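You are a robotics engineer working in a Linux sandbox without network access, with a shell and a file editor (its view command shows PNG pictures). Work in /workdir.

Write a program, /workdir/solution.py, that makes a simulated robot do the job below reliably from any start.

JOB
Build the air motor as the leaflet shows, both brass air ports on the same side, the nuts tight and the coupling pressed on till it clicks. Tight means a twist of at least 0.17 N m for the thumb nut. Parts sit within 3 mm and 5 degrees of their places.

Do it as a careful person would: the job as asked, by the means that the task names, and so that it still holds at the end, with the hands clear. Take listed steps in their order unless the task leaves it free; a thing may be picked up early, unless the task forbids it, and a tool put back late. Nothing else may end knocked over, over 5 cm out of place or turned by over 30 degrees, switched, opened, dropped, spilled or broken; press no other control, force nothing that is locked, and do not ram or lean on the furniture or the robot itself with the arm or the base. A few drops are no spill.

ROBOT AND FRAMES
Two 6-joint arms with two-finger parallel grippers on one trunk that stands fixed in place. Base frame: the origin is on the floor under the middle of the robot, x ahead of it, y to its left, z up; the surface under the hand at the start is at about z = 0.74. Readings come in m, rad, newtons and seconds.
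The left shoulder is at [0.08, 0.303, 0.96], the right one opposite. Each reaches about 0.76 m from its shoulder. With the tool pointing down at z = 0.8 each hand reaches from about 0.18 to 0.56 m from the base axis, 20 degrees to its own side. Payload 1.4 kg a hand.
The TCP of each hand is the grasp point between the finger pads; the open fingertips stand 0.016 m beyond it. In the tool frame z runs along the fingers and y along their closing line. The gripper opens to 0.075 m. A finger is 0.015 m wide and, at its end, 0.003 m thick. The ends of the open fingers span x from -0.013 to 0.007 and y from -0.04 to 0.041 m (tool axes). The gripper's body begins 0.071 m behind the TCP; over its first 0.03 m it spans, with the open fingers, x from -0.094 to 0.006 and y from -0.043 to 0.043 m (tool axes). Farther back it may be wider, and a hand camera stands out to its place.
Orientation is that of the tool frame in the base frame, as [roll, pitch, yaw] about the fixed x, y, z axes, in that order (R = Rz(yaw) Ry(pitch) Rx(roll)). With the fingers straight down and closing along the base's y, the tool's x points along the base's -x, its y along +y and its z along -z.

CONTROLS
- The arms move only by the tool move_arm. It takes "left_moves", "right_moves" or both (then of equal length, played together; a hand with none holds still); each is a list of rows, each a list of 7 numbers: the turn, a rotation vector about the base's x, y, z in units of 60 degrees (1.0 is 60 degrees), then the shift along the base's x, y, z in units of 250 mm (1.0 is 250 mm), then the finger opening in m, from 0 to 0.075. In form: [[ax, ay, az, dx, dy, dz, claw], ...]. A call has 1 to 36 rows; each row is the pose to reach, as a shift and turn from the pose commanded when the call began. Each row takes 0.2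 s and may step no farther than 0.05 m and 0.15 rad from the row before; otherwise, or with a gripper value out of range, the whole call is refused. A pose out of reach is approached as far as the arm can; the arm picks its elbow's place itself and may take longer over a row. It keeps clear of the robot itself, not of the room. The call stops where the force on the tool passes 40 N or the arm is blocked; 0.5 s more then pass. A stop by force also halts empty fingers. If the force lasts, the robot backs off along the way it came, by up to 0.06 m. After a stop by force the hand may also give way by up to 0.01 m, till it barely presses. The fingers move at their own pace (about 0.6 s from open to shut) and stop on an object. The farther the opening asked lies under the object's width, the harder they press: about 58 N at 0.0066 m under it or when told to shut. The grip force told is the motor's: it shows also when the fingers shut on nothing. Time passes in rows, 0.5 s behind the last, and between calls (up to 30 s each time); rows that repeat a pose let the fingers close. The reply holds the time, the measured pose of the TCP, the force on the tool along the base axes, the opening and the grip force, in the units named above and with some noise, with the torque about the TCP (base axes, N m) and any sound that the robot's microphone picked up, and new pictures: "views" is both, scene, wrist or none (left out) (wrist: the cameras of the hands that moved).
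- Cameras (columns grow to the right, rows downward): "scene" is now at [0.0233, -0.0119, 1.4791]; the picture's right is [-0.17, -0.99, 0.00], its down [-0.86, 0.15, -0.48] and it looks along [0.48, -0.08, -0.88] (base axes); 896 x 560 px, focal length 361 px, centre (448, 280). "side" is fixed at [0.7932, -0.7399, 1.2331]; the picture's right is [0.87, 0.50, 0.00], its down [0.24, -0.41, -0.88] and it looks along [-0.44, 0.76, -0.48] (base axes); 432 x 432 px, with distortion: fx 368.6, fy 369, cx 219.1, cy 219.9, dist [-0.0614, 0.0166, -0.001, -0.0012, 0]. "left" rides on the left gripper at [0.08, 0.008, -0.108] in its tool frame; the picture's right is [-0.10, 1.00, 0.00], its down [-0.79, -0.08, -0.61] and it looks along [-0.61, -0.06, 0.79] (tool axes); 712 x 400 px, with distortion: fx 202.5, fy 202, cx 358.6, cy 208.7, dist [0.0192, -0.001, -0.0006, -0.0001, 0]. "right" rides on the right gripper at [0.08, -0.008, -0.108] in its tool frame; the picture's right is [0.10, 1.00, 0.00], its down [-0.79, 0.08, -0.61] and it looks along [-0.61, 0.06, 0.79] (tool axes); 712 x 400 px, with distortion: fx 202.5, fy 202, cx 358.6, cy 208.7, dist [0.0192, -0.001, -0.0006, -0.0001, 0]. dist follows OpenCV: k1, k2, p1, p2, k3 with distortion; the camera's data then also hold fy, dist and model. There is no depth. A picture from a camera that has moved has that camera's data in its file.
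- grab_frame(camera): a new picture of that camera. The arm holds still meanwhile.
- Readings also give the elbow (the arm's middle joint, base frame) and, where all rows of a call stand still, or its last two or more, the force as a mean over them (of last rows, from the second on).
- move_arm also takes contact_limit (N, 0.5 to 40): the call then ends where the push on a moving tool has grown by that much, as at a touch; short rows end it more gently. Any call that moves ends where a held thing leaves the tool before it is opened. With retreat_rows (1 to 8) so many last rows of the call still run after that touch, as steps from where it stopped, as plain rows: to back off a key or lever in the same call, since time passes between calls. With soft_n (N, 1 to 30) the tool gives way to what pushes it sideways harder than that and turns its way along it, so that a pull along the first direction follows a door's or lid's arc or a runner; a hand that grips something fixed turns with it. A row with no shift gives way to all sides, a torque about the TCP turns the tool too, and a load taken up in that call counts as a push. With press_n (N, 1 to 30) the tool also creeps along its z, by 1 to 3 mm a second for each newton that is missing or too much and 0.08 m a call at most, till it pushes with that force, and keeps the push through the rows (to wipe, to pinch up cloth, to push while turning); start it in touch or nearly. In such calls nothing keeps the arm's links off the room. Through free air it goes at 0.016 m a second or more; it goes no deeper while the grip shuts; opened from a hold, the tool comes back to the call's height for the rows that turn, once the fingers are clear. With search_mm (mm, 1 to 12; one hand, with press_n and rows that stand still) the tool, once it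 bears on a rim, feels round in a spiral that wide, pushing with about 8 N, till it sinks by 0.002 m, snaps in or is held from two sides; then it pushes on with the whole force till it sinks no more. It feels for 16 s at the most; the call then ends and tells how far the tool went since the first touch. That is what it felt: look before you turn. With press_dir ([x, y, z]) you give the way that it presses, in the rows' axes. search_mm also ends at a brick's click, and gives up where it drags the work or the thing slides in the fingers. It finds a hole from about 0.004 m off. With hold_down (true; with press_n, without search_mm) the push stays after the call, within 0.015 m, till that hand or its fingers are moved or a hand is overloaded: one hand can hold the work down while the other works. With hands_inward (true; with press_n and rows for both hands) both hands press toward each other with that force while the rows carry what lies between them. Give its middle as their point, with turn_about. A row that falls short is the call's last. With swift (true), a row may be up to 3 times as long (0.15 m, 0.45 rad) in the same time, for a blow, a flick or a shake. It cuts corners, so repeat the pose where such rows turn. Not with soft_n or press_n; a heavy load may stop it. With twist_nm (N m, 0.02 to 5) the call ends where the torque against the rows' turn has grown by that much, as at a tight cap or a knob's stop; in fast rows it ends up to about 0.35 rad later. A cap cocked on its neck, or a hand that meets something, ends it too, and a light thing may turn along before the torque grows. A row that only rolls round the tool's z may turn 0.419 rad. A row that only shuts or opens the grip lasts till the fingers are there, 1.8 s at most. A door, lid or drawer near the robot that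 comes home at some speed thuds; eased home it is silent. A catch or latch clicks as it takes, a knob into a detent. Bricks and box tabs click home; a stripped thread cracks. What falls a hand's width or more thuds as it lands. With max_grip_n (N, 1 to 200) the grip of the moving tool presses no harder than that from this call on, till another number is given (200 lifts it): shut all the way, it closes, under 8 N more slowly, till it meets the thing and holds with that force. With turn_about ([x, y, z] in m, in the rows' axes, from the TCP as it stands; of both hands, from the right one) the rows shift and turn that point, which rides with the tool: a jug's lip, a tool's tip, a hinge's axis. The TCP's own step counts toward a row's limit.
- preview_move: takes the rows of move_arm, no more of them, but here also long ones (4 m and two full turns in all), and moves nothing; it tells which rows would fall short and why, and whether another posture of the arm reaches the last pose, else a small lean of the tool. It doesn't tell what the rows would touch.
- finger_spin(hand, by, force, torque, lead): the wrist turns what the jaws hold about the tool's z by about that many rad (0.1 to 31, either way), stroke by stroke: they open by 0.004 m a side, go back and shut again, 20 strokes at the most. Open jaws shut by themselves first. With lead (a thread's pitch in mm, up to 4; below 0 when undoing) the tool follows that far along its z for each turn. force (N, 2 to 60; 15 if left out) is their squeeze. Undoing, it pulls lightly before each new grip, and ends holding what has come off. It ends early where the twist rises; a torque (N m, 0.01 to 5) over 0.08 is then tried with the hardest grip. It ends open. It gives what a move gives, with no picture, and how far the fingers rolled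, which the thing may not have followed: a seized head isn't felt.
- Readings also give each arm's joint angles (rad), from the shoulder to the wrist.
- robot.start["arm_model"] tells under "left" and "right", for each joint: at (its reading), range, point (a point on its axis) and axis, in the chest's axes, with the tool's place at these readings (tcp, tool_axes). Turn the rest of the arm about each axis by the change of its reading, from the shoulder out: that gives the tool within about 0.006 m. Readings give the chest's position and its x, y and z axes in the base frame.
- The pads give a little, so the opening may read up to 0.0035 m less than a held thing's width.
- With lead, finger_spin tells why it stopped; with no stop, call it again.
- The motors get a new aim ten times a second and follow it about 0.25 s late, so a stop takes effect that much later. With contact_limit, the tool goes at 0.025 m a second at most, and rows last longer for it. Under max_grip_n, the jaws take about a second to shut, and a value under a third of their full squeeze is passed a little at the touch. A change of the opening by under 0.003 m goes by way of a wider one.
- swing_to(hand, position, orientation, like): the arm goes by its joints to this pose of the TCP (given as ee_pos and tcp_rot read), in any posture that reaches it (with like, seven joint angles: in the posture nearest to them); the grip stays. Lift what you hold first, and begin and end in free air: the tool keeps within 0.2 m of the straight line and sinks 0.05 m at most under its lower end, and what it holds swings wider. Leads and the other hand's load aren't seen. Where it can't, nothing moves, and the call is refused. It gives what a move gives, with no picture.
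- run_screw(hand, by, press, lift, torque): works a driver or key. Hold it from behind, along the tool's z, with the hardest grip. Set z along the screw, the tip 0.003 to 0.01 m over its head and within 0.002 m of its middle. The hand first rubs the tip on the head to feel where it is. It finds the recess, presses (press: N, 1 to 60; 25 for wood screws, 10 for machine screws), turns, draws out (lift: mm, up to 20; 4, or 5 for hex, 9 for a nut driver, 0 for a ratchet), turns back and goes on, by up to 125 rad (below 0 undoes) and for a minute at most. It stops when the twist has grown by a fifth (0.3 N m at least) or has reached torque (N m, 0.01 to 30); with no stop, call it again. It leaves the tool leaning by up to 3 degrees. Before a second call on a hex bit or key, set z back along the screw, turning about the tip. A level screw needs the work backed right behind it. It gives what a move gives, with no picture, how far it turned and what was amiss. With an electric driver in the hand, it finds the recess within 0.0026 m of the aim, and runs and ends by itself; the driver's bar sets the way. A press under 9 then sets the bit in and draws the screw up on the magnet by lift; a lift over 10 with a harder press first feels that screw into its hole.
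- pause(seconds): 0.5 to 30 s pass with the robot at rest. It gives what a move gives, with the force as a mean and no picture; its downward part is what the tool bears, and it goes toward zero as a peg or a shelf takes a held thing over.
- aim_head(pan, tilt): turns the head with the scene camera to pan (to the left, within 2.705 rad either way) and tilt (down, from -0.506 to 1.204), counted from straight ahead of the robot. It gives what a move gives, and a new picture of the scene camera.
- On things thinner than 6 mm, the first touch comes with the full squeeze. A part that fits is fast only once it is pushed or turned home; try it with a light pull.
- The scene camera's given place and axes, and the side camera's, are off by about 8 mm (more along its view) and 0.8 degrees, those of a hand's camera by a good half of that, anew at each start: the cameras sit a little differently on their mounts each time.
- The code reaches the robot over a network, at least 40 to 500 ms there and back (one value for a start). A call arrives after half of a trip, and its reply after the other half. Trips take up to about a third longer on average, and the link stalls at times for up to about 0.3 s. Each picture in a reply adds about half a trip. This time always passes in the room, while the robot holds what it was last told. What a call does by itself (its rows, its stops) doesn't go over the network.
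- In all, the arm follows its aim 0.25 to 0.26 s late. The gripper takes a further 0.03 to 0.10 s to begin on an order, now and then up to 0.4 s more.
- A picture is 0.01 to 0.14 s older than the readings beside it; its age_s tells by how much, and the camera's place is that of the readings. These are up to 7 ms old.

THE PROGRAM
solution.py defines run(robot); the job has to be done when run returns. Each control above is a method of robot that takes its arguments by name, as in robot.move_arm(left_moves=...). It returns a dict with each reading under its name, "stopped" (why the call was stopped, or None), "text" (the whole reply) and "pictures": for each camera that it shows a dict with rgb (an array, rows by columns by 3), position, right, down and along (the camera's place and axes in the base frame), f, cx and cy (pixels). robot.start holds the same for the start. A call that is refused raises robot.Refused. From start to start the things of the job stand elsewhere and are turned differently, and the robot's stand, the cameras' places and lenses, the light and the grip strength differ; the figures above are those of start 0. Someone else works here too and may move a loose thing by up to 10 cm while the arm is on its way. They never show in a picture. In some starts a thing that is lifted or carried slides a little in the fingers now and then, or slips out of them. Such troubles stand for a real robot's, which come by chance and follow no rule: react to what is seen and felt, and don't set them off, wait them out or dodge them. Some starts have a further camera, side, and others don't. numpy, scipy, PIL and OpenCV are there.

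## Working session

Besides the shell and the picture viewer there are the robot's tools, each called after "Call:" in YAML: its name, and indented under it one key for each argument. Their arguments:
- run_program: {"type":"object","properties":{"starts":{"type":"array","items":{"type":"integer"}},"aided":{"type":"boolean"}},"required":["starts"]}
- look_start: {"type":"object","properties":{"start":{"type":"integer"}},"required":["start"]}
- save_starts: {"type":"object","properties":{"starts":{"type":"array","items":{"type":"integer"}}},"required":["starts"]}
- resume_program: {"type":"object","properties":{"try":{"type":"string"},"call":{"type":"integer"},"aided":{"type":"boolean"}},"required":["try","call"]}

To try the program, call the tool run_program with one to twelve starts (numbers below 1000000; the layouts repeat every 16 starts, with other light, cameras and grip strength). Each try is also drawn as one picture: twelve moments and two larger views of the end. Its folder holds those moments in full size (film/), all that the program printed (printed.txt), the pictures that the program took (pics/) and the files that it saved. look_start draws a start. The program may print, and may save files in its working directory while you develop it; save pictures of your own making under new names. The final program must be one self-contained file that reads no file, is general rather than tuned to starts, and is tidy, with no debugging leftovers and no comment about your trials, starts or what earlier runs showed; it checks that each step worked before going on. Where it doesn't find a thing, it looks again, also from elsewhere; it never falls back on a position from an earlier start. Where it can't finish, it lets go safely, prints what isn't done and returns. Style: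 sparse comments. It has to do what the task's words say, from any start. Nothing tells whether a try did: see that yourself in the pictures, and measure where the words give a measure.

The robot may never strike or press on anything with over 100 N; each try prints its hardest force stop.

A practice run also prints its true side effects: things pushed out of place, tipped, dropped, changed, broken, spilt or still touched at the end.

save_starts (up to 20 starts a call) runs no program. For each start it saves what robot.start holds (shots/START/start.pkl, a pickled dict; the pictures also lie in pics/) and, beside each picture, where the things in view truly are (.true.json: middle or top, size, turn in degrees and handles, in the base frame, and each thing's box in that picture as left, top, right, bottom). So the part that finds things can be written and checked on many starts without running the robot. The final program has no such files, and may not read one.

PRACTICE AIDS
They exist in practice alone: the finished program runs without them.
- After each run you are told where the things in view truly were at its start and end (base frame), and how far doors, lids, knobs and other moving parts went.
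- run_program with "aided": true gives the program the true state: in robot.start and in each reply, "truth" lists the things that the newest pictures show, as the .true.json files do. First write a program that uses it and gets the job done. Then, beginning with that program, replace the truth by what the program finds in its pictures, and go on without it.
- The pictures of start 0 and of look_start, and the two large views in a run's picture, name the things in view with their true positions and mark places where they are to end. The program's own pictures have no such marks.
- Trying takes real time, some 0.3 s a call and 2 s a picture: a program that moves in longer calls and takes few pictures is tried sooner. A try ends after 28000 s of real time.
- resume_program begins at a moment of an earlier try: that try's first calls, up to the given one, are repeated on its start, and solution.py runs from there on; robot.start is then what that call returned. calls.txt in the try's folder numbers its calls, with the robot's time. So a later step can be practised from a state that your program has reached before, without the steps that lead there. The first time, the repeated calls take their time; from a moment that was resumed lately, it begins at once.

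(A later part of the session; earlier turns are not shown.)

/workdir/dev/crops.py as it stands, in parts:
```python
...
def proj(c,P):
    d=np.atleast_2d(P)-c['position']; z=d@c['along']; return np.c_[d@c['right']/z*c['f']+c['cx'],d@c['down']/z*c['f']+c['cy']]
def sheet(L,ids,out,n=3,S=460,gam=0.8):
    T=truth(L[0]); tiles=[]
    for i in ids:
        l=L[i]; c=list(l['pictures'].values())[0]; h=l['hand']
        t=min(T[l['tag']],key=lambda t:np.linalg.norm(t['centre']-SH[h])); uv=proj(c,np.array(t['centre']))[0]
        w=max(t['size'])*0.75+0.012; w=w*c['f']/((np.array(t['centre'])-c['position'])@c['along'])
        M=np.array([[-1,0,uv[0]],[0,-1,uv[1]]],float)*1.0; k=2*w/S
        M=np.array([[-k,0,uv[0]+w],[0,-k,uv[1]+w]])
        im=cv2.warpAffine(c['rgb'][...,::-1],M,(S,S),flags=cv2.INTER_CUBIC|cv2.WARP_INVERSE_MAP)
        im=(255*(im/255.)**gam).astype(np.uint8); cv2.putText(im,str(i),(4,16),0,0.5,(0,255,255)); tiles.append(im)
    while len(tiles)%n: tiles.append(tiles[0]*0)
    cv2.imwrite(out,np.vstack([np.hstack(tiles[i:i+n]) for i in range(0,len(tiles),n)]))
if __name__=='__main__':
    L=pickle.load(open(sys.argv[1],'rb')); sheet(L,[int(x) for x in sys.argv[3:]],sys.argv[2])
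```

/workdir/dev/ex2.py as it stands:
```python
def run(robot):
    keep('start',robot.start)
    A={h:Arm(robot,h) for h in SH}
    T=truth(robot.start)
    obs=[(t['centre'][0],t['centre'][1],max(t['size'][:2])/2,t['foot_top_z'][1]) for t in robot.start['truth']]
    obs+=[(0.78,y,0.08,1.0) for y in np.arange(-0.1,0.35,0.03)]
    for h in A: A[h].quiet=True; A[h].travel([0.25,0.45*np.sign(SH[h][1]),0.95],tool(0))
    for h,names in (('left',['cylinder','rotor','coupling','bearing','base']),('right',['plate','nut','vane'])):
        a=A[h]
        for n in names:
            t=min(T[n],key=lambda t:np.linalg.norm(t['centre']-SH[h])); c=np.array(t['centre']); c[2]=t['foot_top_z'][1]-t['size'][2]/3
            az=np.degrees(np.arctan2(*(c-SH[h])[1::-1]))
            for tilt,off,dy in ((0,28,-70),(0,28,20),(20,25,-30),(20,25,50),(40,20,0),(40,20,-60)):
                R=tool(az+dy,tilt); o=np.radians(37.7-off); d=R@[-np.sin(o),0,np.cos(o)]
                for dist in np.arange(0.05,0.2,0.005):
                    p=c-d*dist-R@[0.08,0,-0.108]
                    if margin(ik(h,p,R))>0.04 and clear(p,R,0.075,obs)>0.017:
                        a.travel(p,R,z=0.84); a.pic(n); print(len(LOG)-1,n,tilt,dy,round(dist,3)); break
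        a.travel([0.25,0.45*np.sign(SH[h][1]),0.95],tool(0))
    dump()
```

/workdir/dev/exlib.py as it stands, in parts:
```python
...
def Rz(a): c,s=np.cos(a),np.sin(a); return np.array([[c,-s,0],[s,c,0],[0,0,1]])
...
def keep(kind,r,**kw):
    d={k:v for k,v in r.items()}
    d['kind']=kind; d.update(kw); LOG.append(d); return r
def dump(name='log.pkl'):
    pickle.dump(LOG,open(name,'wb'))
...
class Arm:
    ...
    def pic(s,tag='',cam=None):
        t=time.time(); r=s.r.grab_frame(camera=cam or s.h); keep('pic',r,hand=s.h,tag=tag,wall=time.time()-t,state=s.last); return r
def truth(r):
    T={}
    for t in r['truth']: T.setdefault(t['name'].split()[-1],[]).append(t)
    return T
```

View /workdir/w/a.png

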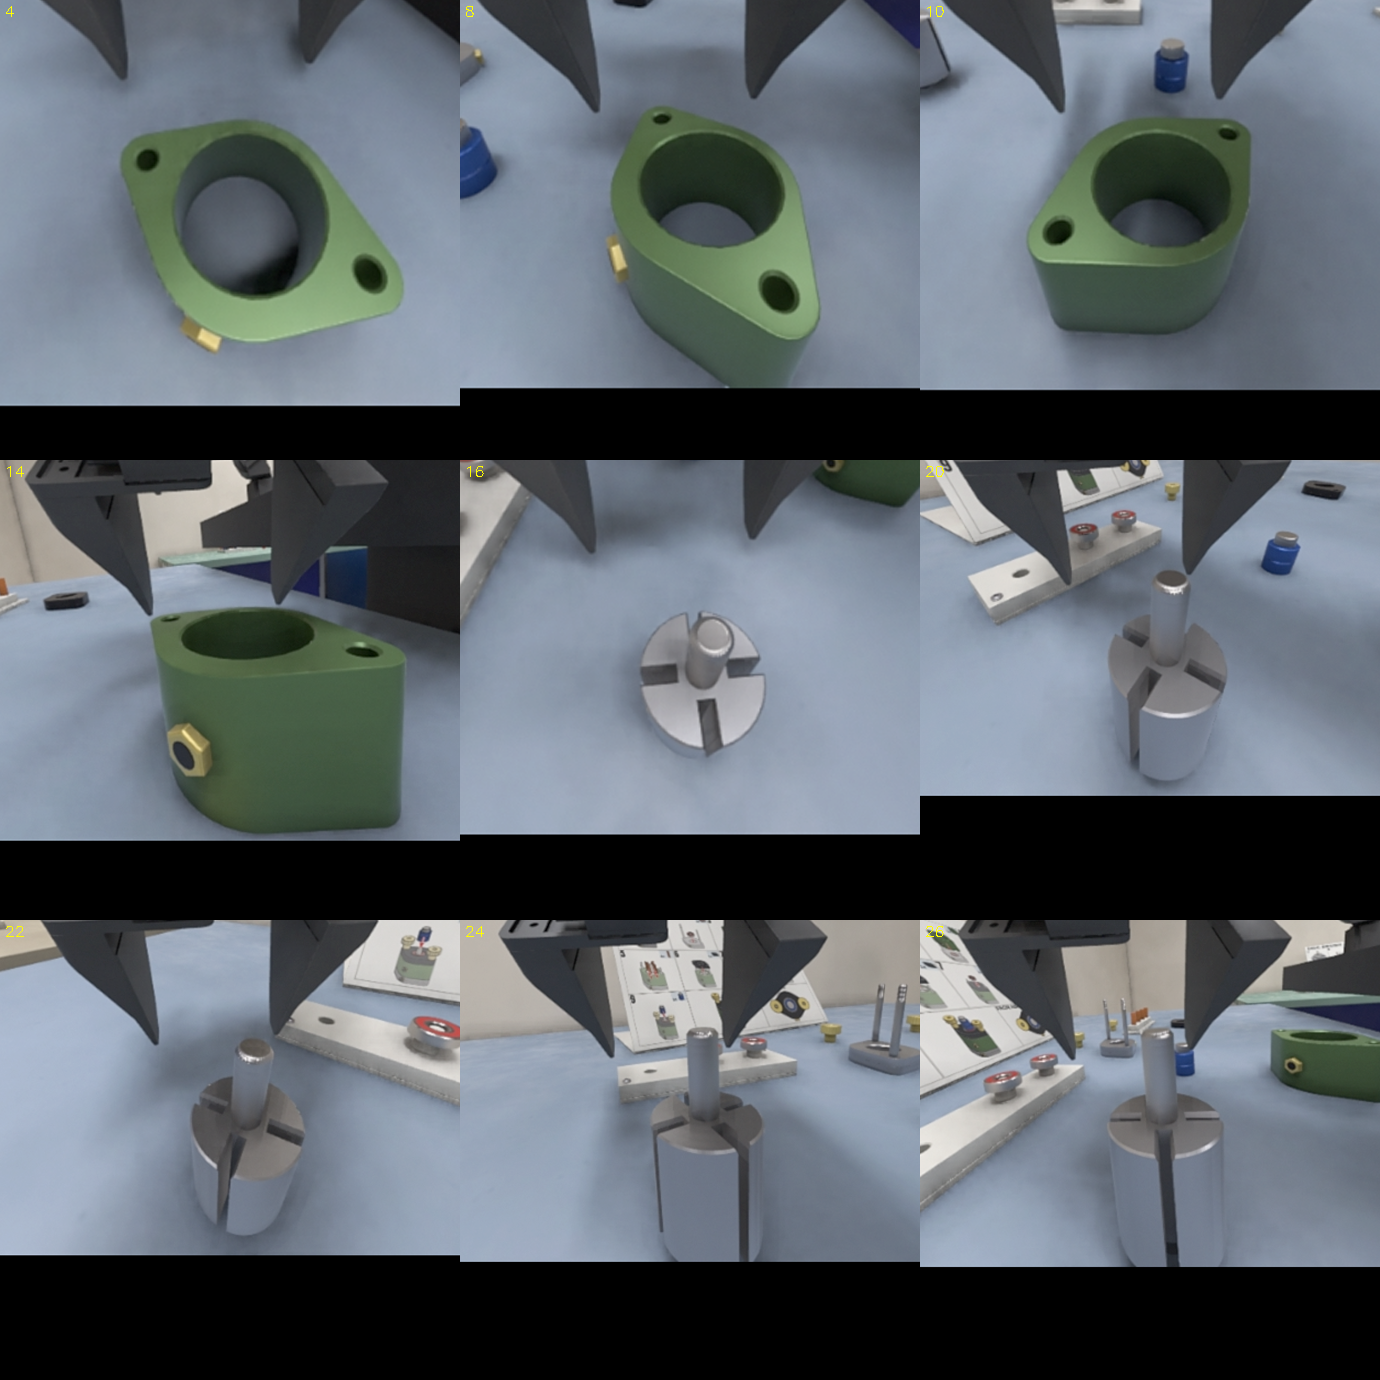

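View /workdir/w/b.png

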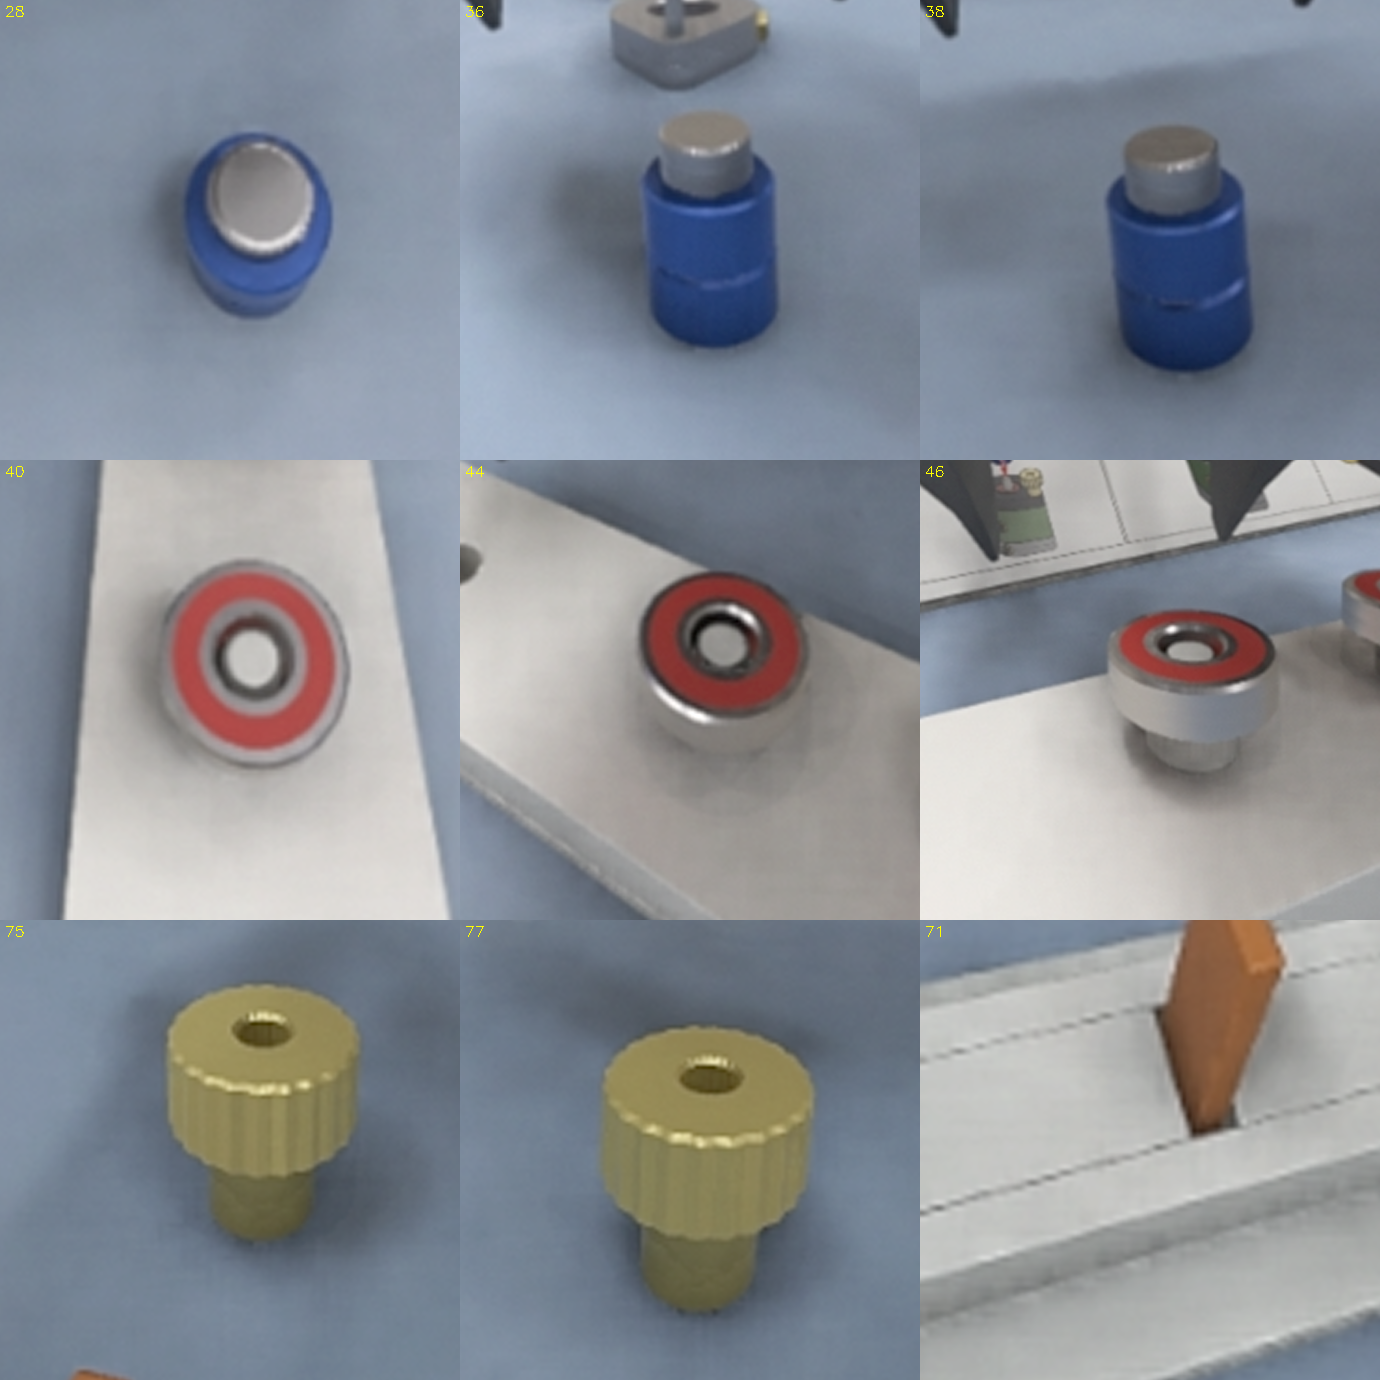

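View /workdir/w/c.png

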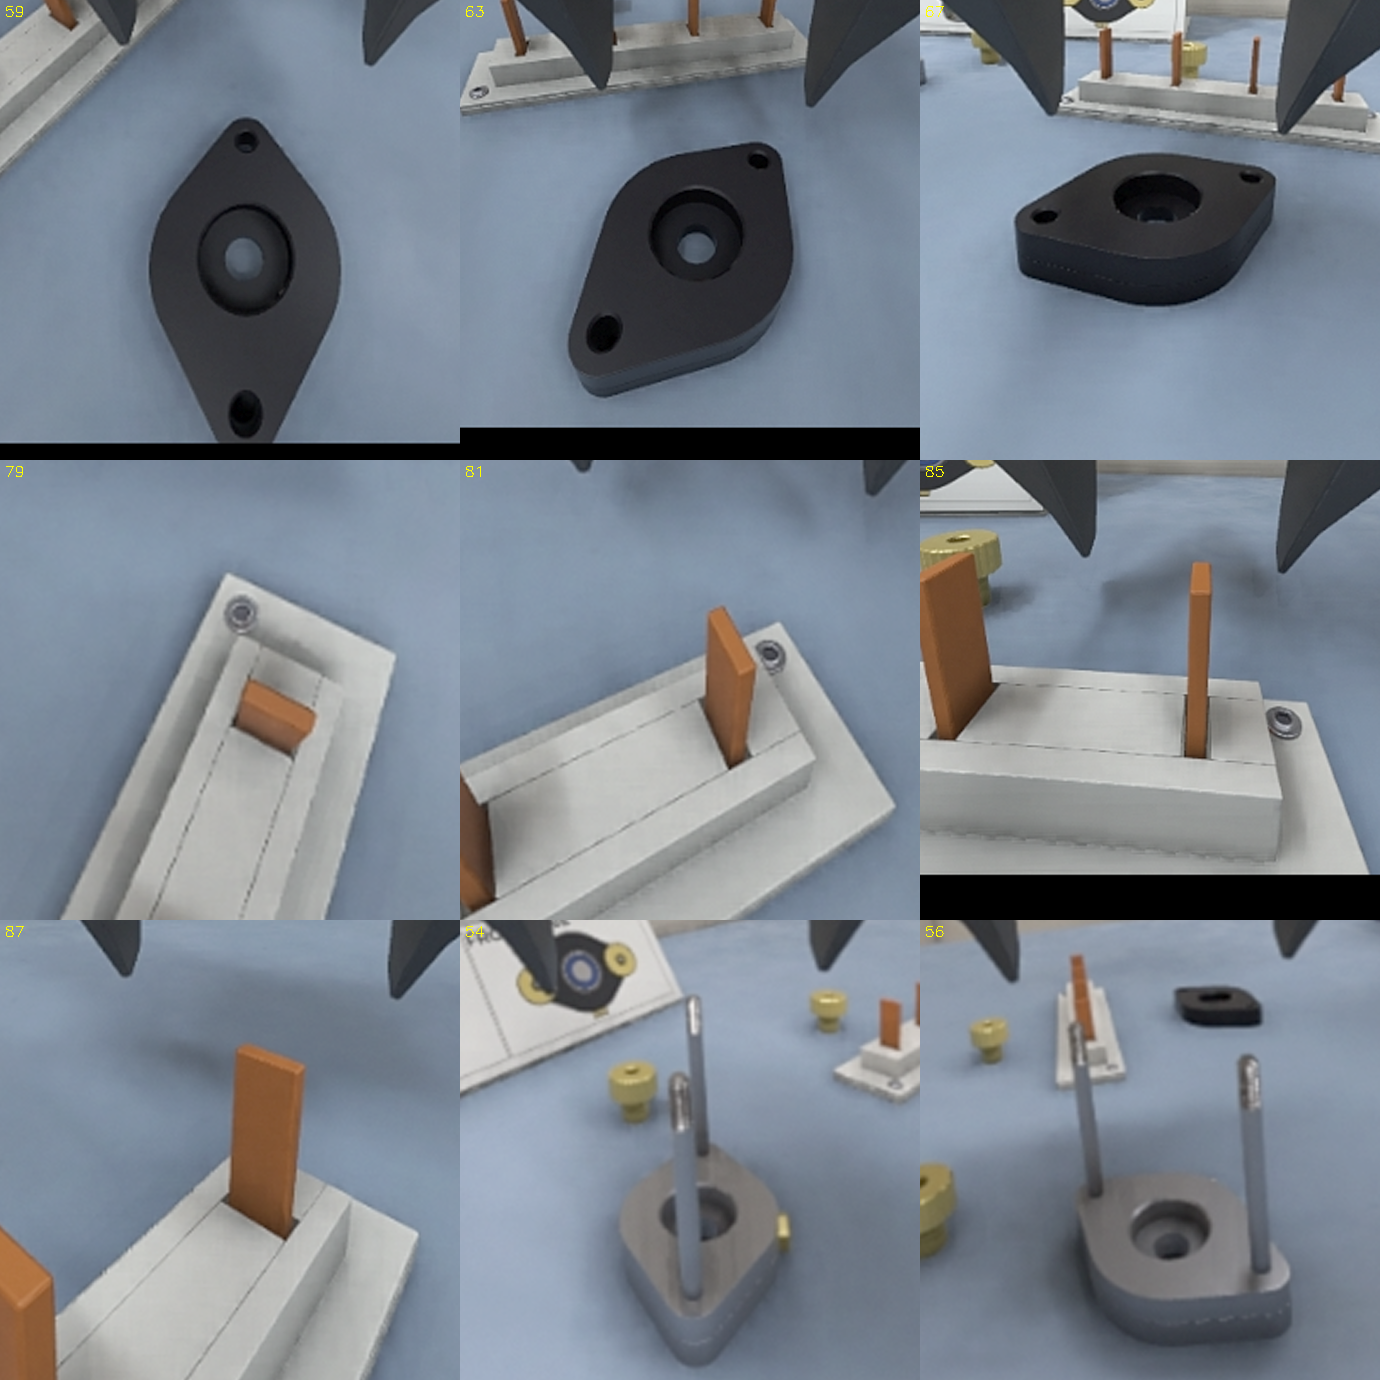

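```bash
cd /workdir; cat > dev/vis0.py <<'EOF'
import numpy as np, cv2
from scipy.spatial.transform import Rotation as Rot
MM=1e-3
def pose(R=None,p=(0,0,0)):
    T=np.eye(4); T[:3,3]=p
    if R is not None: T[:3,:3]=R
    return T
def inv(T): return pose(T[:3,:3].T,-T[:3,:3].T@T[:3,3])
def rot(v): return cv2.Rodrigues(np.asarray(v,float))[0]
def rotvec(R): return Rot.from_matrix(R).as_rotvec()
def apply(T,P): return np.asarray(P)@T[:3,:3].T+T[:3,3]
def unit(v): return v/np.maximum(np.linalg.norm(v,axis=-1,keepdims=True),1e-12)
def nudge(T,d): return T@pose(rot(d[3:]),d[:3])

def hull(discs,step=1.2,n=None):
    d=np.array(discs,float); a=(np.arange(720)+0.5)*np.pi/360; N=np.c_[np.cos(a),np.sin(a)]
    k=(N@d[:,:2].T+d[:,2]).argmax(1); P=d[k,:2]+N*d[k,2:]
    P=np.vstack([P,P[:1]]); N=np.vstack([N,N[:1]])
    s=np.r_[0,np.cumsum(np.linalg.norm(np.diff(P,axis=0),axis=1))]
    n=n or max(12,int(s[-1]/step)); t=(np.arange(n)+0.5)*s[-1]/n
    f=lambda A:np.c_[np.interp(t,s,A[:,0]),np.interp(t,s,A[:,1])]
    return f(P),unit(f(N))
def disc(r,x=0,y=0): return [(x,y,r)]
def box(x0,x1,y0,y1,r=0.2): return [(x,y,r) for x in(x0+r,x1-r) for y in(y0+r,y1-r)]

class Shape:
    """solids, holes: (discs, z0, z1, edge radius) in mm"""
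    RES=0.25
    def __init__(s,solids,holes=(),marks=(),lines=(),plain=(),step=1.2,like=None):
        s.solids=solids
        if like is None:
            allp=np.vstack([hull(p[0])[0] for p in list(solids)+list(plain)])
            s.lo=allp.min(0)-1.5; size=((allp.max(0)+1.5-s.lo)/s.RES).astype(int)+1
            s.zs=np.unique([z for p in list(solids)+list(holes)+list(plain) for z in p[1:3]])
            s.grid=np.zeros((len(s.zs)+1,size[1],size[0]),np.uint8)
            for val,group in ((1,solids),(1,plain),(0,holes)):
                for d,z0,z1,*_ in group:
                    poly=np.round((hull(d,0.3)[0]-s.lo)/s.RES*16).astype(np.int32)
                    for i in np.nonzero((s.zs[:-1]>=z0)&(s.zs[1:]<=z1))[0]: cv2.fillPoly(s.grid[i+1],[poly],val,shift=4)
            s.core=np.array([cv2.erode(g,np.ones((3,3),np.uint8)) for g in s.grid])
            s.min=np.r_[s.lo,s.zs[0]]*MM; s.max=np.r_[s.lo+size*s.RES,s.zs[-1]]*MM
            s.counts=[]; s.keep=[]
        else: s.__dict__.update({k:v for k,v in like.__dict__.items() if k!='solids'})
        rows=[]; j=0
        for i,(d,z0,z1,rho) in enumerate(list(solids)+list(holes)):
            P,N=hull(d,step,like and like.counts[i])
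            if like is None: s.counts.append(len(P))
            for z in (z0,z1):
                X=np.c_[P,np.full(len(P),z)]; N3=np.c_[N,0*N[:,0]]
                if like is None:
                    quad=np.array([(a,b) for a in(-1,1) for b in(-1,1)])
                    s.keep.append(np.array([s.inside((X+0.5*a*N3+[0,0,0.3*b])*MM,s.grid) for a,b in quad]).T)
                occ=s.keep[j]; j+=1; quad=np.array([(a,b) for a in(-1,1) for b in(-1,1)])
                cnt=occ.sum(1); sg=-(occ@quad); ok=cnt%2==1
                rows.append(np.c_[X*MM,N3*sg[:,:1],0*N,sg[:,1],np.where(cnt==1,rho*MM,0),cnt==1,np.full(len(P),j)][ok])
        for i,(d,z) in enumerate(marks):
            P,N=hull(d,step,like and like.counts[len(solids)+len(holes)+i]); o=np.zeros(len(P)); j+=1
            if like is None: s.counts.append(len(P))
            rows.append(np.c_[P*MM,o+z*MM,N,o,o,o,o+1,o,o+2,o+j])
        for x,y,z0,z1,na,nb in lines:
            j+=1
            rows.append([[x*MM,y*MM,z*MM,*na,0,*nb,0,0.3*MM,1,j] for z in np.linspace(z0+1,z1-1,int(round((z1-z0)/2.4)))])
        s.rims=np.vstack(rows)
    def inside(s,P,grid=None):
        grid=s.core if grid is None else grid
        ix=np.clip(((P[...,0]/MM-s.lo[0])/s.RES+0.5).astype(int),0,grid.shape[2]-1)
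        iy=np.clip(((P[...,1]/MM-s.lo[1])/s.RES+0.5).astype(int),0,grid.shape[1]-1)
        return grid[np.searchsorted(s.zs,P[...,2]/MM),iy,ix]>0
    def blocks(s,P,eye):
        d=eye-P; L=np.linalg.norm(d,axis=1); d=d/L[:,None]; d[np.abs(d)<1e-9]=1e-9
        a,b=(s.min-P)/d,(s.max-P)/d
        t0=np.maximum(np.minimum(a,b).max(1),0.8*MM); t1=np.minimum(np.maximum(a,b).min(1),L)
        hit=t1>t0; out=np.zeros(len(P),bool)
        if hit.any():
            t0,t1=t0[hit],t1[hit]; n=int((t1-t0).max()/(1.2*MM))+2
            t=t0[:,None]+(t1-t0)[:,None]*np.linspace(0,1,n)
            out[hit]=s.inside(P[hit,None]+d[hit,None]*t[...,None]).any(1)
        return out
    def edges(s,eye):
        r=s.rims; X,A,B,rho,kind=r[:,:3],r[:,3:6],r[:,6:9],r[:,9:10],r[:,10]
        v=unit(eye-X); a,b=(A*v).sum(1),(B*v).sum(1)
        sil=(kind==1)&(a*b<0); front=np.where(kind==1,(a>0)|(b>0),np.where(kind==2,b>0,(a>0)&(b>0)))
        m=np.where(sil[:,None],unit(A*np.abs(b)[:,None]+B*np.abs(a)[:,None]),(A+B)*0.7071)
        pts=[X+rho*(m-A-B)]; test=[X+0.1*MM*m]; tan=[np.cross(A,B)]; w=[front*np.where(sil|(kind==2),1,np.where(kind==1,0.4,0.25))]; gid=[r[:,11]]; out=[m]
        for i,(d,z0,z1,_) in enumerate(s.solids):
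            d=np.array(d,float); e=eye[:2]/MM-d[:,:2]; dist=np.hypot(*e.T); mid=np.arctan2(*e.mean(0)[::-1])
            z=np.linspace(z0+1,z1-1,max(2,int(round((z1-z0)/1.7)))); o=np.ones(len(z))
            for sg in(-1,1):
                ang=np.arctan2(e[:,1],e[:,0])+sg*np.arccos(np.minimum(d[:,2]/dist,1))
                k=(sg*((ang-mid+np.pi)%(2*np.pi))).argmin(); n=np.array([np.cos(ang[k]),np.sin(ang[k]),0])
                Q=np.c_[np.outer(o,d[k,:2]+d[k,2]*n[:2]),z]*MM
                ok=s.inside(Q-0.4*MM*n,s.grid)&~s.inside(Q+0.5*MM*n,s.grid)&(dist>d[:,2]+2).all()
                pts.append(Q); test.append(Q+0.1*MM*n); tan.append(np.outer(o,[0,0,1])); w.append(ok*1.0); gid.append(o*(100+2*i+(sg>0))); out.append(np.outer(o,n))
        return [np.concatenate(x) for x in(pts,test,tan,w,gid,out)]

class View:
    def __init__(s,pic):
        s.rgb=pic['rgb']; s.f=np.array([pic['f'],pic.get('fy',pic['f'])]); s.c=np.array([pic['cx'],pic['cy']])-0.5
        s.k=np.array(pic.get('dist',np.zeros(5)),float)
        U,_,V=np.linalg.svd(np.array([pic['right'],pic['down'],pic['along']]).T); s.told=pose(U@V,pic['position']); s.T=s.told.copy()
        s.img=cv2.cvtColor(s.rgb,cv2.COLOR_RGB2YCrCb).astype(np.float32)*np.float32([1,1.3,1.3])
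        s.img=cv2.GaussianBlur(s.img,(0,0),0.5); s.h,s.w=s.rgb.shape[:2]
    def pix(s,C):
        z=np.maximum(C[...,2:],1e-3); p=np.clip(C[...,:2]/z,-3,3); x,y=p[...,0],p[...,1]; r=x*x+y*y; k1,k2,p1,p2,_=s.k
        g=1+k1*r+k2*r*r
        return np.stack([x*g+2*p1*x*y+p2*(r+2*x*x),y*g+p1*(r+2*y*y)+2*p2*x*y],-1)*s.f+s.c
    def project(s,P): return s.pix(apply(inv(s.T),P))
    def sample(s,uv,img=None):
        uv=uv.astype(np.float32); return cv2.remap(s.img if img is None else img,uv[...,0],uv[...,1],cv2.INTER_CUBIC,borderMode=cv2.BORDER_REPLICATE)
    def profile(s,uv,n,reach):
        t=np.arange(-reach-0.5,reach+0.51,0.5); side=n[:,::-1]*[1,-1]
        p=sum(s.sample(uv[:,None]+n[:,None]*t[:,None]+side[:,None]*k) for k in(-0.8,0,0.8))/3
        return t[1:-1],np.linalg.norm(p[:,2:]-p[:,:-2],axis=2)
    def find(s,uv,n,sigma):
        t,g=s.profile(uv,n,np.ceil(2.5*sigma+1)); c=g[:,1:-1]
        score=((c>=g[:,:-2])&(c>g[:,2:]))*np.sqrt(c)*np.exp(-0.5*(t[1:-1]/sigma)**2)
        k=score.argmax(1)+1; i=np.arange(len(k)); a,b,c=g[i,k-1],g[i,k],g[i,k+1]
        off=t[k]+0.25*(a-c)/np.minimum(a-2*b+c,-1e-6)
        return np.clip(off,t[0],t[-1]),np.where(score.max(1)>0,b,0)
def visible(view,shape,T,others,mask=None):
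    eye=apply(inv(T),view.T[:3,3]); P,Q,tan,w,gid,out=shape.edges(eye); idx=np.nonzero(w>0)[0]
    C=apply(inv(view.T)@T,P[idx]); uv=view.pix(C)
    ok=(C[:,2]>0.02)&(uv>3).all(1)&(uv<[view.w-4,view.h-4]).all(1); idx=idx[ok]
    if mask is not None: u=np.round(uv[ok]).astype(int); idx=idx[mask[u[:,1],u[:,0]]==0]
    idx=idx[~shape.blocks(Q[idx],eye)]
    for sh,S in others:
        if len(idx): idx=idx[~sh.blocks(apply(inv(S)@T,Q[idx]),apply(inv(S),view.T[:3,3]))]
    return idx
def outline(view,shape,T,idx):
    P,Q,tan,w,gid,out=[x[idx] for x in shape.edges(apply(inv(T),view.T[:3,3]))]
    M=inv(view.T)@T; C=apply(M,P); uv=view.pix(C)
    D=np.stack([(view.pix(C+1e-5*M[:3,k])-uv)/1e-5 for k in range(3)],-1)
    t=np.einsum('nij,nj->ni',D,tan); n=unit(t[:,::-1]*[1,-1]); g=np.einsum('ni,nij->nj',n,D)
    sg=np.where((g*out).sum(1)<0,-1,1)[:,None]; n=n*sg; g=g*sg
    w=w*np.minimum(1,np.linalg.norm(t,axis=1)*1.2*MM/1.5)
    return uv,n,np.c_[g,np.cross(P,g)],w,gid
EOF
cat > dev/models0.py <<'EOF'
DIM=dict(R=27,r=8,a=32,bh=14,pock=13.3,pd=8,thru=6.5,stud=3,sx=32,bore=20,ecc=2,sh=3.5,
 stub=7.5,rtop=47,rr=18,shaft=5,sw=2.2,si=7,ph=6,nh=13,ns=7,nb=3.2,nr=12,cr=11,ch=24,ct=8,br=13,red0=7.5,red1=11.5,bb=5.2,vw=5.5,vt=1.5,
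 kx=22,ky=85,kz=16,ko=0,lx=22,ly=80,lz=6,mx=11,my=70,mz=18,rho=0.8)
def build(name,D,like=None):
    g=type('G',(),D); lemon=[(0,0,g.R),(g.a,0,g.r),(-g.a,0,g.r)]; K=dict(like=like); rho=g.rho
    studs=[(disc(g.sh,x),-1,99,0.5) for x in(-g.sx,g.sx)]
    if name=='base': return Shape([(lemon,0,g.bh,rho)]+[(disc(g.stud,x),g.bh,82,0.8) for x in(-g.sx,g.sx)],[(disc(g.pock),g.bh-g.pd,g.bh,0.5),(disc(g.thru),0,g.bh-g.pd,0.3)],plain=[(box(-5,5,-30,-26),2,12)],**K)
    if name=='cylinder': return Shape([(lemon,0,40,rho)],[(disc(g.bore,0,g.ecc),0,40,0.5)]+[(disc(g.sh,x),0,40,0.5) for x in(-g.sx,g.sx)],plain=[(box(-6,6,-30,-26),15,25)],**K)
    if name=='plate': return Shape([(lemon,0,14,rho)],[(disc(g.pock),14-g.pd,14,0.5),(disc(g.ph),0,14-g.pd,0.3)]+[(disc(g.sh,x),0,14,0.5) for x in(-g.sx,g.sx)],**K)
    if name=='rotor':
        sl=[box(g.si,20,-g.sw,g.sw),box(-20,-g.si,-g.sw,g.sw),box(-g.sw,g.sw,g.si,20),box(-g.sw,g.sw,-20,-g.si)]
        e=np.sqrt(g.rr**2-g.sw**2); ln=[]
        for u in([1,0],[0,1],[-1,0],[0,-1]):
            u=np.array(u); v=np.array([-u[1],u[0]])
            for sg in(-1,1): ln.append((*(e*u+sg*g.sw*v),g.stub,g.stub+39,u,-sg*v))
        return Shape([(disc(g.shaft),0,g.stub,0.8),(disc(g.rr),g.stub,g.rtop,0.5),(disc(g.shaft),g.rtop,77,1)],[(b,g.stub,g.rtop,0.3) for b in sl],lines=ln,**K)
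    if name=='nut': return Shape([(disc(g.ns),0,g.nh,0.5),(disc(g.nr),g.nh,26,rho)],[(disc(g.nb),0,26,0.5)],**K)
    if name=='coupling': return Shape([(disc(g.cr),0,g.ch,rho),(disc(g.ct),g.ch,32,rho)],**K)
    if name=='bearing': return Shape([(disc(g.br),0,8,0.6)],[(disc(g.bb),0,8,0.6)],marks=[(disc(g.red0),8),(disc(g.red1),8)],**K)
    if name=='vane': return Shape([(box(-g.vw,g.vw,-g.vt,g.vt,0.4),0,39,0.4)],**K)
    if name=='brack': return Shape([(box(-g.kx,g.kx,-g.ky+g.ko,g.ky+g.ko,0.5),0,g.kz,0.5)],step=3,**K)
    if name=='vrack': return Shape([(box(-g.lx,g.lx,-g.ly,g.ly,0.5),0,g.lz,0.5),(box(-g.mx,g.mx,-g.my,g.my,0.5),g.lz,g.mz,0.3)],step=3,**K)
EOF
cat > dev/ba0.py <<'EOF'
import sys,pickle
for f in('exlib','vis0','models0'): exec(open(f'/workdir/dev/{f}.py').read())
NAMES='base cylinder plate rotor nut coupling bearing vane brack vrack'.split()
def bodies(start):
    B=[]; T=truth(start)
    for n,l in T.items():
        if n in NAMES:
            for t in l: B.append([n,pose(Rz(np.radians(t['yaw'])),[*t['centre'][:2],t['foot_top_z'][0]])])
    v=np.mean([t['centre'] for t in T['vane']],0); a=Rz(np.radians(T['vane'][0]['yaw'])); B.append(['vrack',pose(a,[*v[:2],0.74])])
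    B.append(['brack',pose(a,np.r_[v[:2],0.74]+a@[0.005,0.405,0])])
    return B
def gmask(h):
    m=np.zeros((400,712),np.uint8); dx=0 if h=='right' else 6
    for poly in ([(308,174),(312,190),(300,278),(355,278),(355,305),(402,305),(402,186),(414,180),(455,232),(504,288),(470,335),(450,400),(255,400),(228,340),(190,290),(235,240),(280,205)],):
        cv2.fillPoly(m,[np.array(poly)+[dx,0]],1)
    return cv2.dilate(m,np.ones((17,17),np.uint8))
def draw(v,S,B,mask,s=2):
    im=cv2.resize(v.rgb[...,::-1],None,fx=s,fy=s,interpolation=cv2.INTER_CUBIC)
    for i,(n,T) in enumerate(B):
        idx=visible(v,S[n],T,[(S[m],U) for j,(m,U) in enumerate(B) if j!=i],mask)
        if len(idx):
            uv,nn,J,w,g=outline(v,S[n],T,idx)
            for p in uv: cv2.circle(im,tuple(np.round(((p+0.5)*s-0.5)*16).astype(int).tolist()),8*(s>3)+4,(0,0,255),-1,cv2.LINE_AA,4)
    return im
def coarse(v,S,B,mask):
    U=[];N=[];W=[]
    for i,(n,T) in enumerate(B):
        idx=visible(v,S[n],T,[(S[m],X) for j,(m,X) in enumerate(B) if j!=i],mask)
        if len(idx)>5: uv,nn,J,w,g=outline(v,S[n],T,idx); U.append(uv); N.append(nn); W.append(w*(0.3 if 'rack' in n else 1))
    U,N,W=[np.concatenate(x)[::2] for x in(U,N,W)]
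    img=cv2.GaussianBlur(v.img,(0,0),2); gx=cv2.Sobel(img,-1,1,0)/8; gy=cv2.Sobel(img,-1,0,1)/8
    gx[mask>0]=0; gy[mask>0]=0
    best=[]; o=np.arange(-36,37,2); O=np.stack(np.meshgrid(o,o),-1).reshape(-1,2)
    P=np.round(U[None]+O[:,None]).astype(int); x=np.clip(P[...,0],0,711); y=np.clip(P[...,1],0,399)
    sc=(np.minimum(np.linalg.norm(gx[y,x]*N[:,:1]+gy[y,x]*N[:,1:],axis=2),4)-np.minimum(np.linalg.norm(gx[y,x]*N[:,1:]-gy[y,x]*N[:,:1],axis=2),4))@W
    d=O[sc.argmax()]; c=np.average(U,axis=0,weights=W)
    a=unit(np.r_[(c-v.c)/v.f,1]); b=unit(np.r_[(c+d-v.c)/v.f,1]); v.T=v.T@pose(rot(np.cross(b,a)))
def adj(T):
    R,p=T[:3,:3],T[:3,3]; A=np.zeros((6,6)); A[:3,:3]=A[3:,3:]=R; A[:3,3:]=np.cross(p,R.T).T; return A
def measure(v,S,B,mask,sig):
    out=[]
    for i,(n,T) in enumerate(B):
        idx=visible(v,S[n],T,[(S[m],X) for j,(m,X) in enumerate(B) if j!=i],mask)
        if len(idx)<6: continue
        uv,nn,J,w,g=outline(v,S[n],T,idx); off,st=v.find(uv,nn,sig)
        out.append((i,idx,uv,nn,J,w*st**2/(st**2+36)/(1+(off/(0.6*sig))**2),off,w,g,st))
    return out
def fitcam(v,S,B,mask,sigs=(5,5,4,3,3,2,2,1.5,1.5,1,1,1),use=None):
    for sig in sigs:
        H=np.diag([1e4]*3+[1e3]*3).astype(float); b=np.zeros(6); tot=good=0
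        for i,idx,uv,nn,J,w,off,w0,*_ in measure(v,S,B,mask,sig):
            if use and B[i][0] not in use: continue
            Jc=-J@adj(inv(B[i][1])@v.T); H+=Jc.T@(Jc*w[:,None]); b+=Jc.T@(w*off); tot+=w0.sum(); good+=w.sum()
        v.T=nudge(v.T,np.linalg.solve(H,b))
    return good/max(tot,1),good
if __name__=='__main__':
    L=pickle.load(open(sys.argv[1],'rb')); S={n:build(n,DIM) for n in NAMES}; B=bodies(L[0]); V={}
    for i,l in enumerate(L):
        if l['kind']!='pic' or l['tag']=='finger': continue
        h=l['hand']; v=View(l['pictures'][h]); m=gmask(h); coarse(v,S,B,m); q=fitcam(v,S,B,m,use=NAMES[:8]); V[i]=v.T
        D=inv(v.told)@v.T; print(i,h,l['tag'],'%.2f %d'%q,np.round((v.T-v.told)[:3,3]*1000,1),np.round(np.degrees(rotvec(v.T[:3,:3]@v.told[:3,:3].T)),2))
        cv2.imwrite(f'w/f{i}.png',draw(v,S,B,m))
    pickle.dump(V,open('w/V.pkl','wb'))
EOF
time python3 dev/ba0.py runs/003_start12/log.pkl
```

```text
4 left cylinder 0.25 188 [4.4 0.5 0.2] [-0.18  0.28  0.45]
6 left cylinder 0.34 275 [1.2 7.1 4. ] [-1.46  2.58 -0.83]
8 left cylinder 0.36 313 [3.8 6.6 0.7] [-1.65  0.15 -1.51]
10 left cylinder 0.23 237 [-2.1 -1.2  2.3] [0.03 1.79 0.42]
12 left cylinder 0.55 439 [-1.4  9.7 -1.3] [-1.63 -0.92 -1.76]
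14 left cylinder 0.40 247 [ 0.7  0.6 -0.1] [-2.08 -1.12 -0.39]
16 left rotor 0.47 282 [1.3 5.5 2. ] [-1.23 -0.59 -0.76]
18 left rotor 0.18 137 [-2.7 -3.4  4.4] [-2.2  -0.54 -1.08]
20 left rotor 0.29 203 [-0.9  2.5 -3. ] [-1.65 -1.37 -1.09]
22 left rotor 0.19 85 [-2.2 -1.8 -2.6] [2.71 2.97 0.93]
24 left rotor 0.34 315 [-3.7 -0.5 -2.3] [-0.89 -0.73 -1.52]
26 left rotor 0.29 263 [ 0.2  4.1 -1.1] [-0.51 -0.23 -0.47]
28 left coupling 0.37 436 [ 1.   5.3 -2.9] [-2.31 -0.27 -0.32]
30 left coupling 0.37 293 [-9.8  1.  -3. ] [-0.11 -1.44 -0.79]
32 left coupling 0.29 201 [-2.3 -1.9 -0.3] [ 1.86 -1.41  0.7 ]
34 left coupling 0.27 251 [-1.7 -0.5  1.5] [-0.27  2.55  0.28]
36 left coupling 0.43 364 [-0.1  7.4 -0.8] [-0.73 -0.94 -1.97]
38 left coupling 0.38 345 [ 2.7  2.3 -0.1] [-1.92 -1.21 -0.82]
40 left bearing 0.38 292 [3.  3.7 1.4] [ 0.15 -0.02 -0.67]
42 left bearing 0.31 259 [ 4.2  0.1 -0.1] [-0.65  2.29 -1.3 ]
44 left bearing 0.30 120 [-10.6 -12.4  -9.3] [ 6.16 -5.49  5.59]
46 left bearing 0.18 113 [-3.3  1.9  1.3] [ 1.6  -0.31  0.47]
48 left bearing 0.56 399 [ 1.7  7.5 -0.6] [-1.54 -2.2  -0.96]
50 left base 0.55 359 [-1.6  7.2 -0.9] [-1.47 -0.76 -0.88]
52 left base 0.43 388 [-7.4  0.1  0.4] [ 0.08  1.22 -1.  ]
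54 left base 0.45 384 [-2.4  8.9 -4.1] [-1.06 -0.98 -1.57]
56 left base 0.45 353 [ 1.8  4.3 -1. ] [-1.81 -1.39 -0.3 ]
59 right plate 0.25 121 [-6.9  3.9 -5.6] [-2.59 -5.58  0.44]
61 right plate 0.21 199 [-3.9 -2.  -2.2] [ 0.88 -0.18 -0.  ]
63 right plate 0.18 126 [-4.2  2.3 -5.2] [ 0.06 -3.06 -0.52]
65 right plate 0.24 185 [ 2.9 -0.1  0.1] [-1.27  4.42  2.33]
67 right plate 0.16 148 [ 5.5 -7.8 -1.7] [-4.5   2.4  -4.81]
69 right plate 0.27 120 [ 5.4 -8.7 -3.9] [ 0.66 -1.08  0.71]
71 right nut 0.09 28 [12.9  1.8  6.4] [3.49 9.51 0.76]
73 right nut 0.20 157 [-5.1  0.5 -9.6] [ 3.54  0.22 -1.31]
75 right nut 0.30 93 [ 2.1  2.4 -3.1] [-0.15  2.15  0.95]
77 right nut 0.24 54 [ 1.8 -2.6 -1.8] [-0.12 -1.08  0.22]
79 right vane 0.25 14 [-7.2 -4.7 -9.1] [ 4.54 -7.87 -0.14]
81 right vane 0.22 50 [ 0.1 -2.5 -3. ] [ 4.54 -5.04 -1.18]
83 right vane 0.23 193 [ 5.   5.9 -4.5] [2.63 3.41 0.83]
85 right vane 0.24 86 [5.3 2.1 0.1] [0.49 2.3  2.03]
87 right vane 0.19 25 [ 3.3 -3.6  0. ] [ 1.86 -0.78  3.02]
real	1m23.345s
user	1m22.206s
sys	0m4.521s
```

```bash
cd /workdir; python3 -c "
import cv2,numpy as np
cv2.imwrite('w/a.png',np.vstack([cv2.imread(f'w/f{i}.png') for i in (48,63)]))"
```

```text
(no output)
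```

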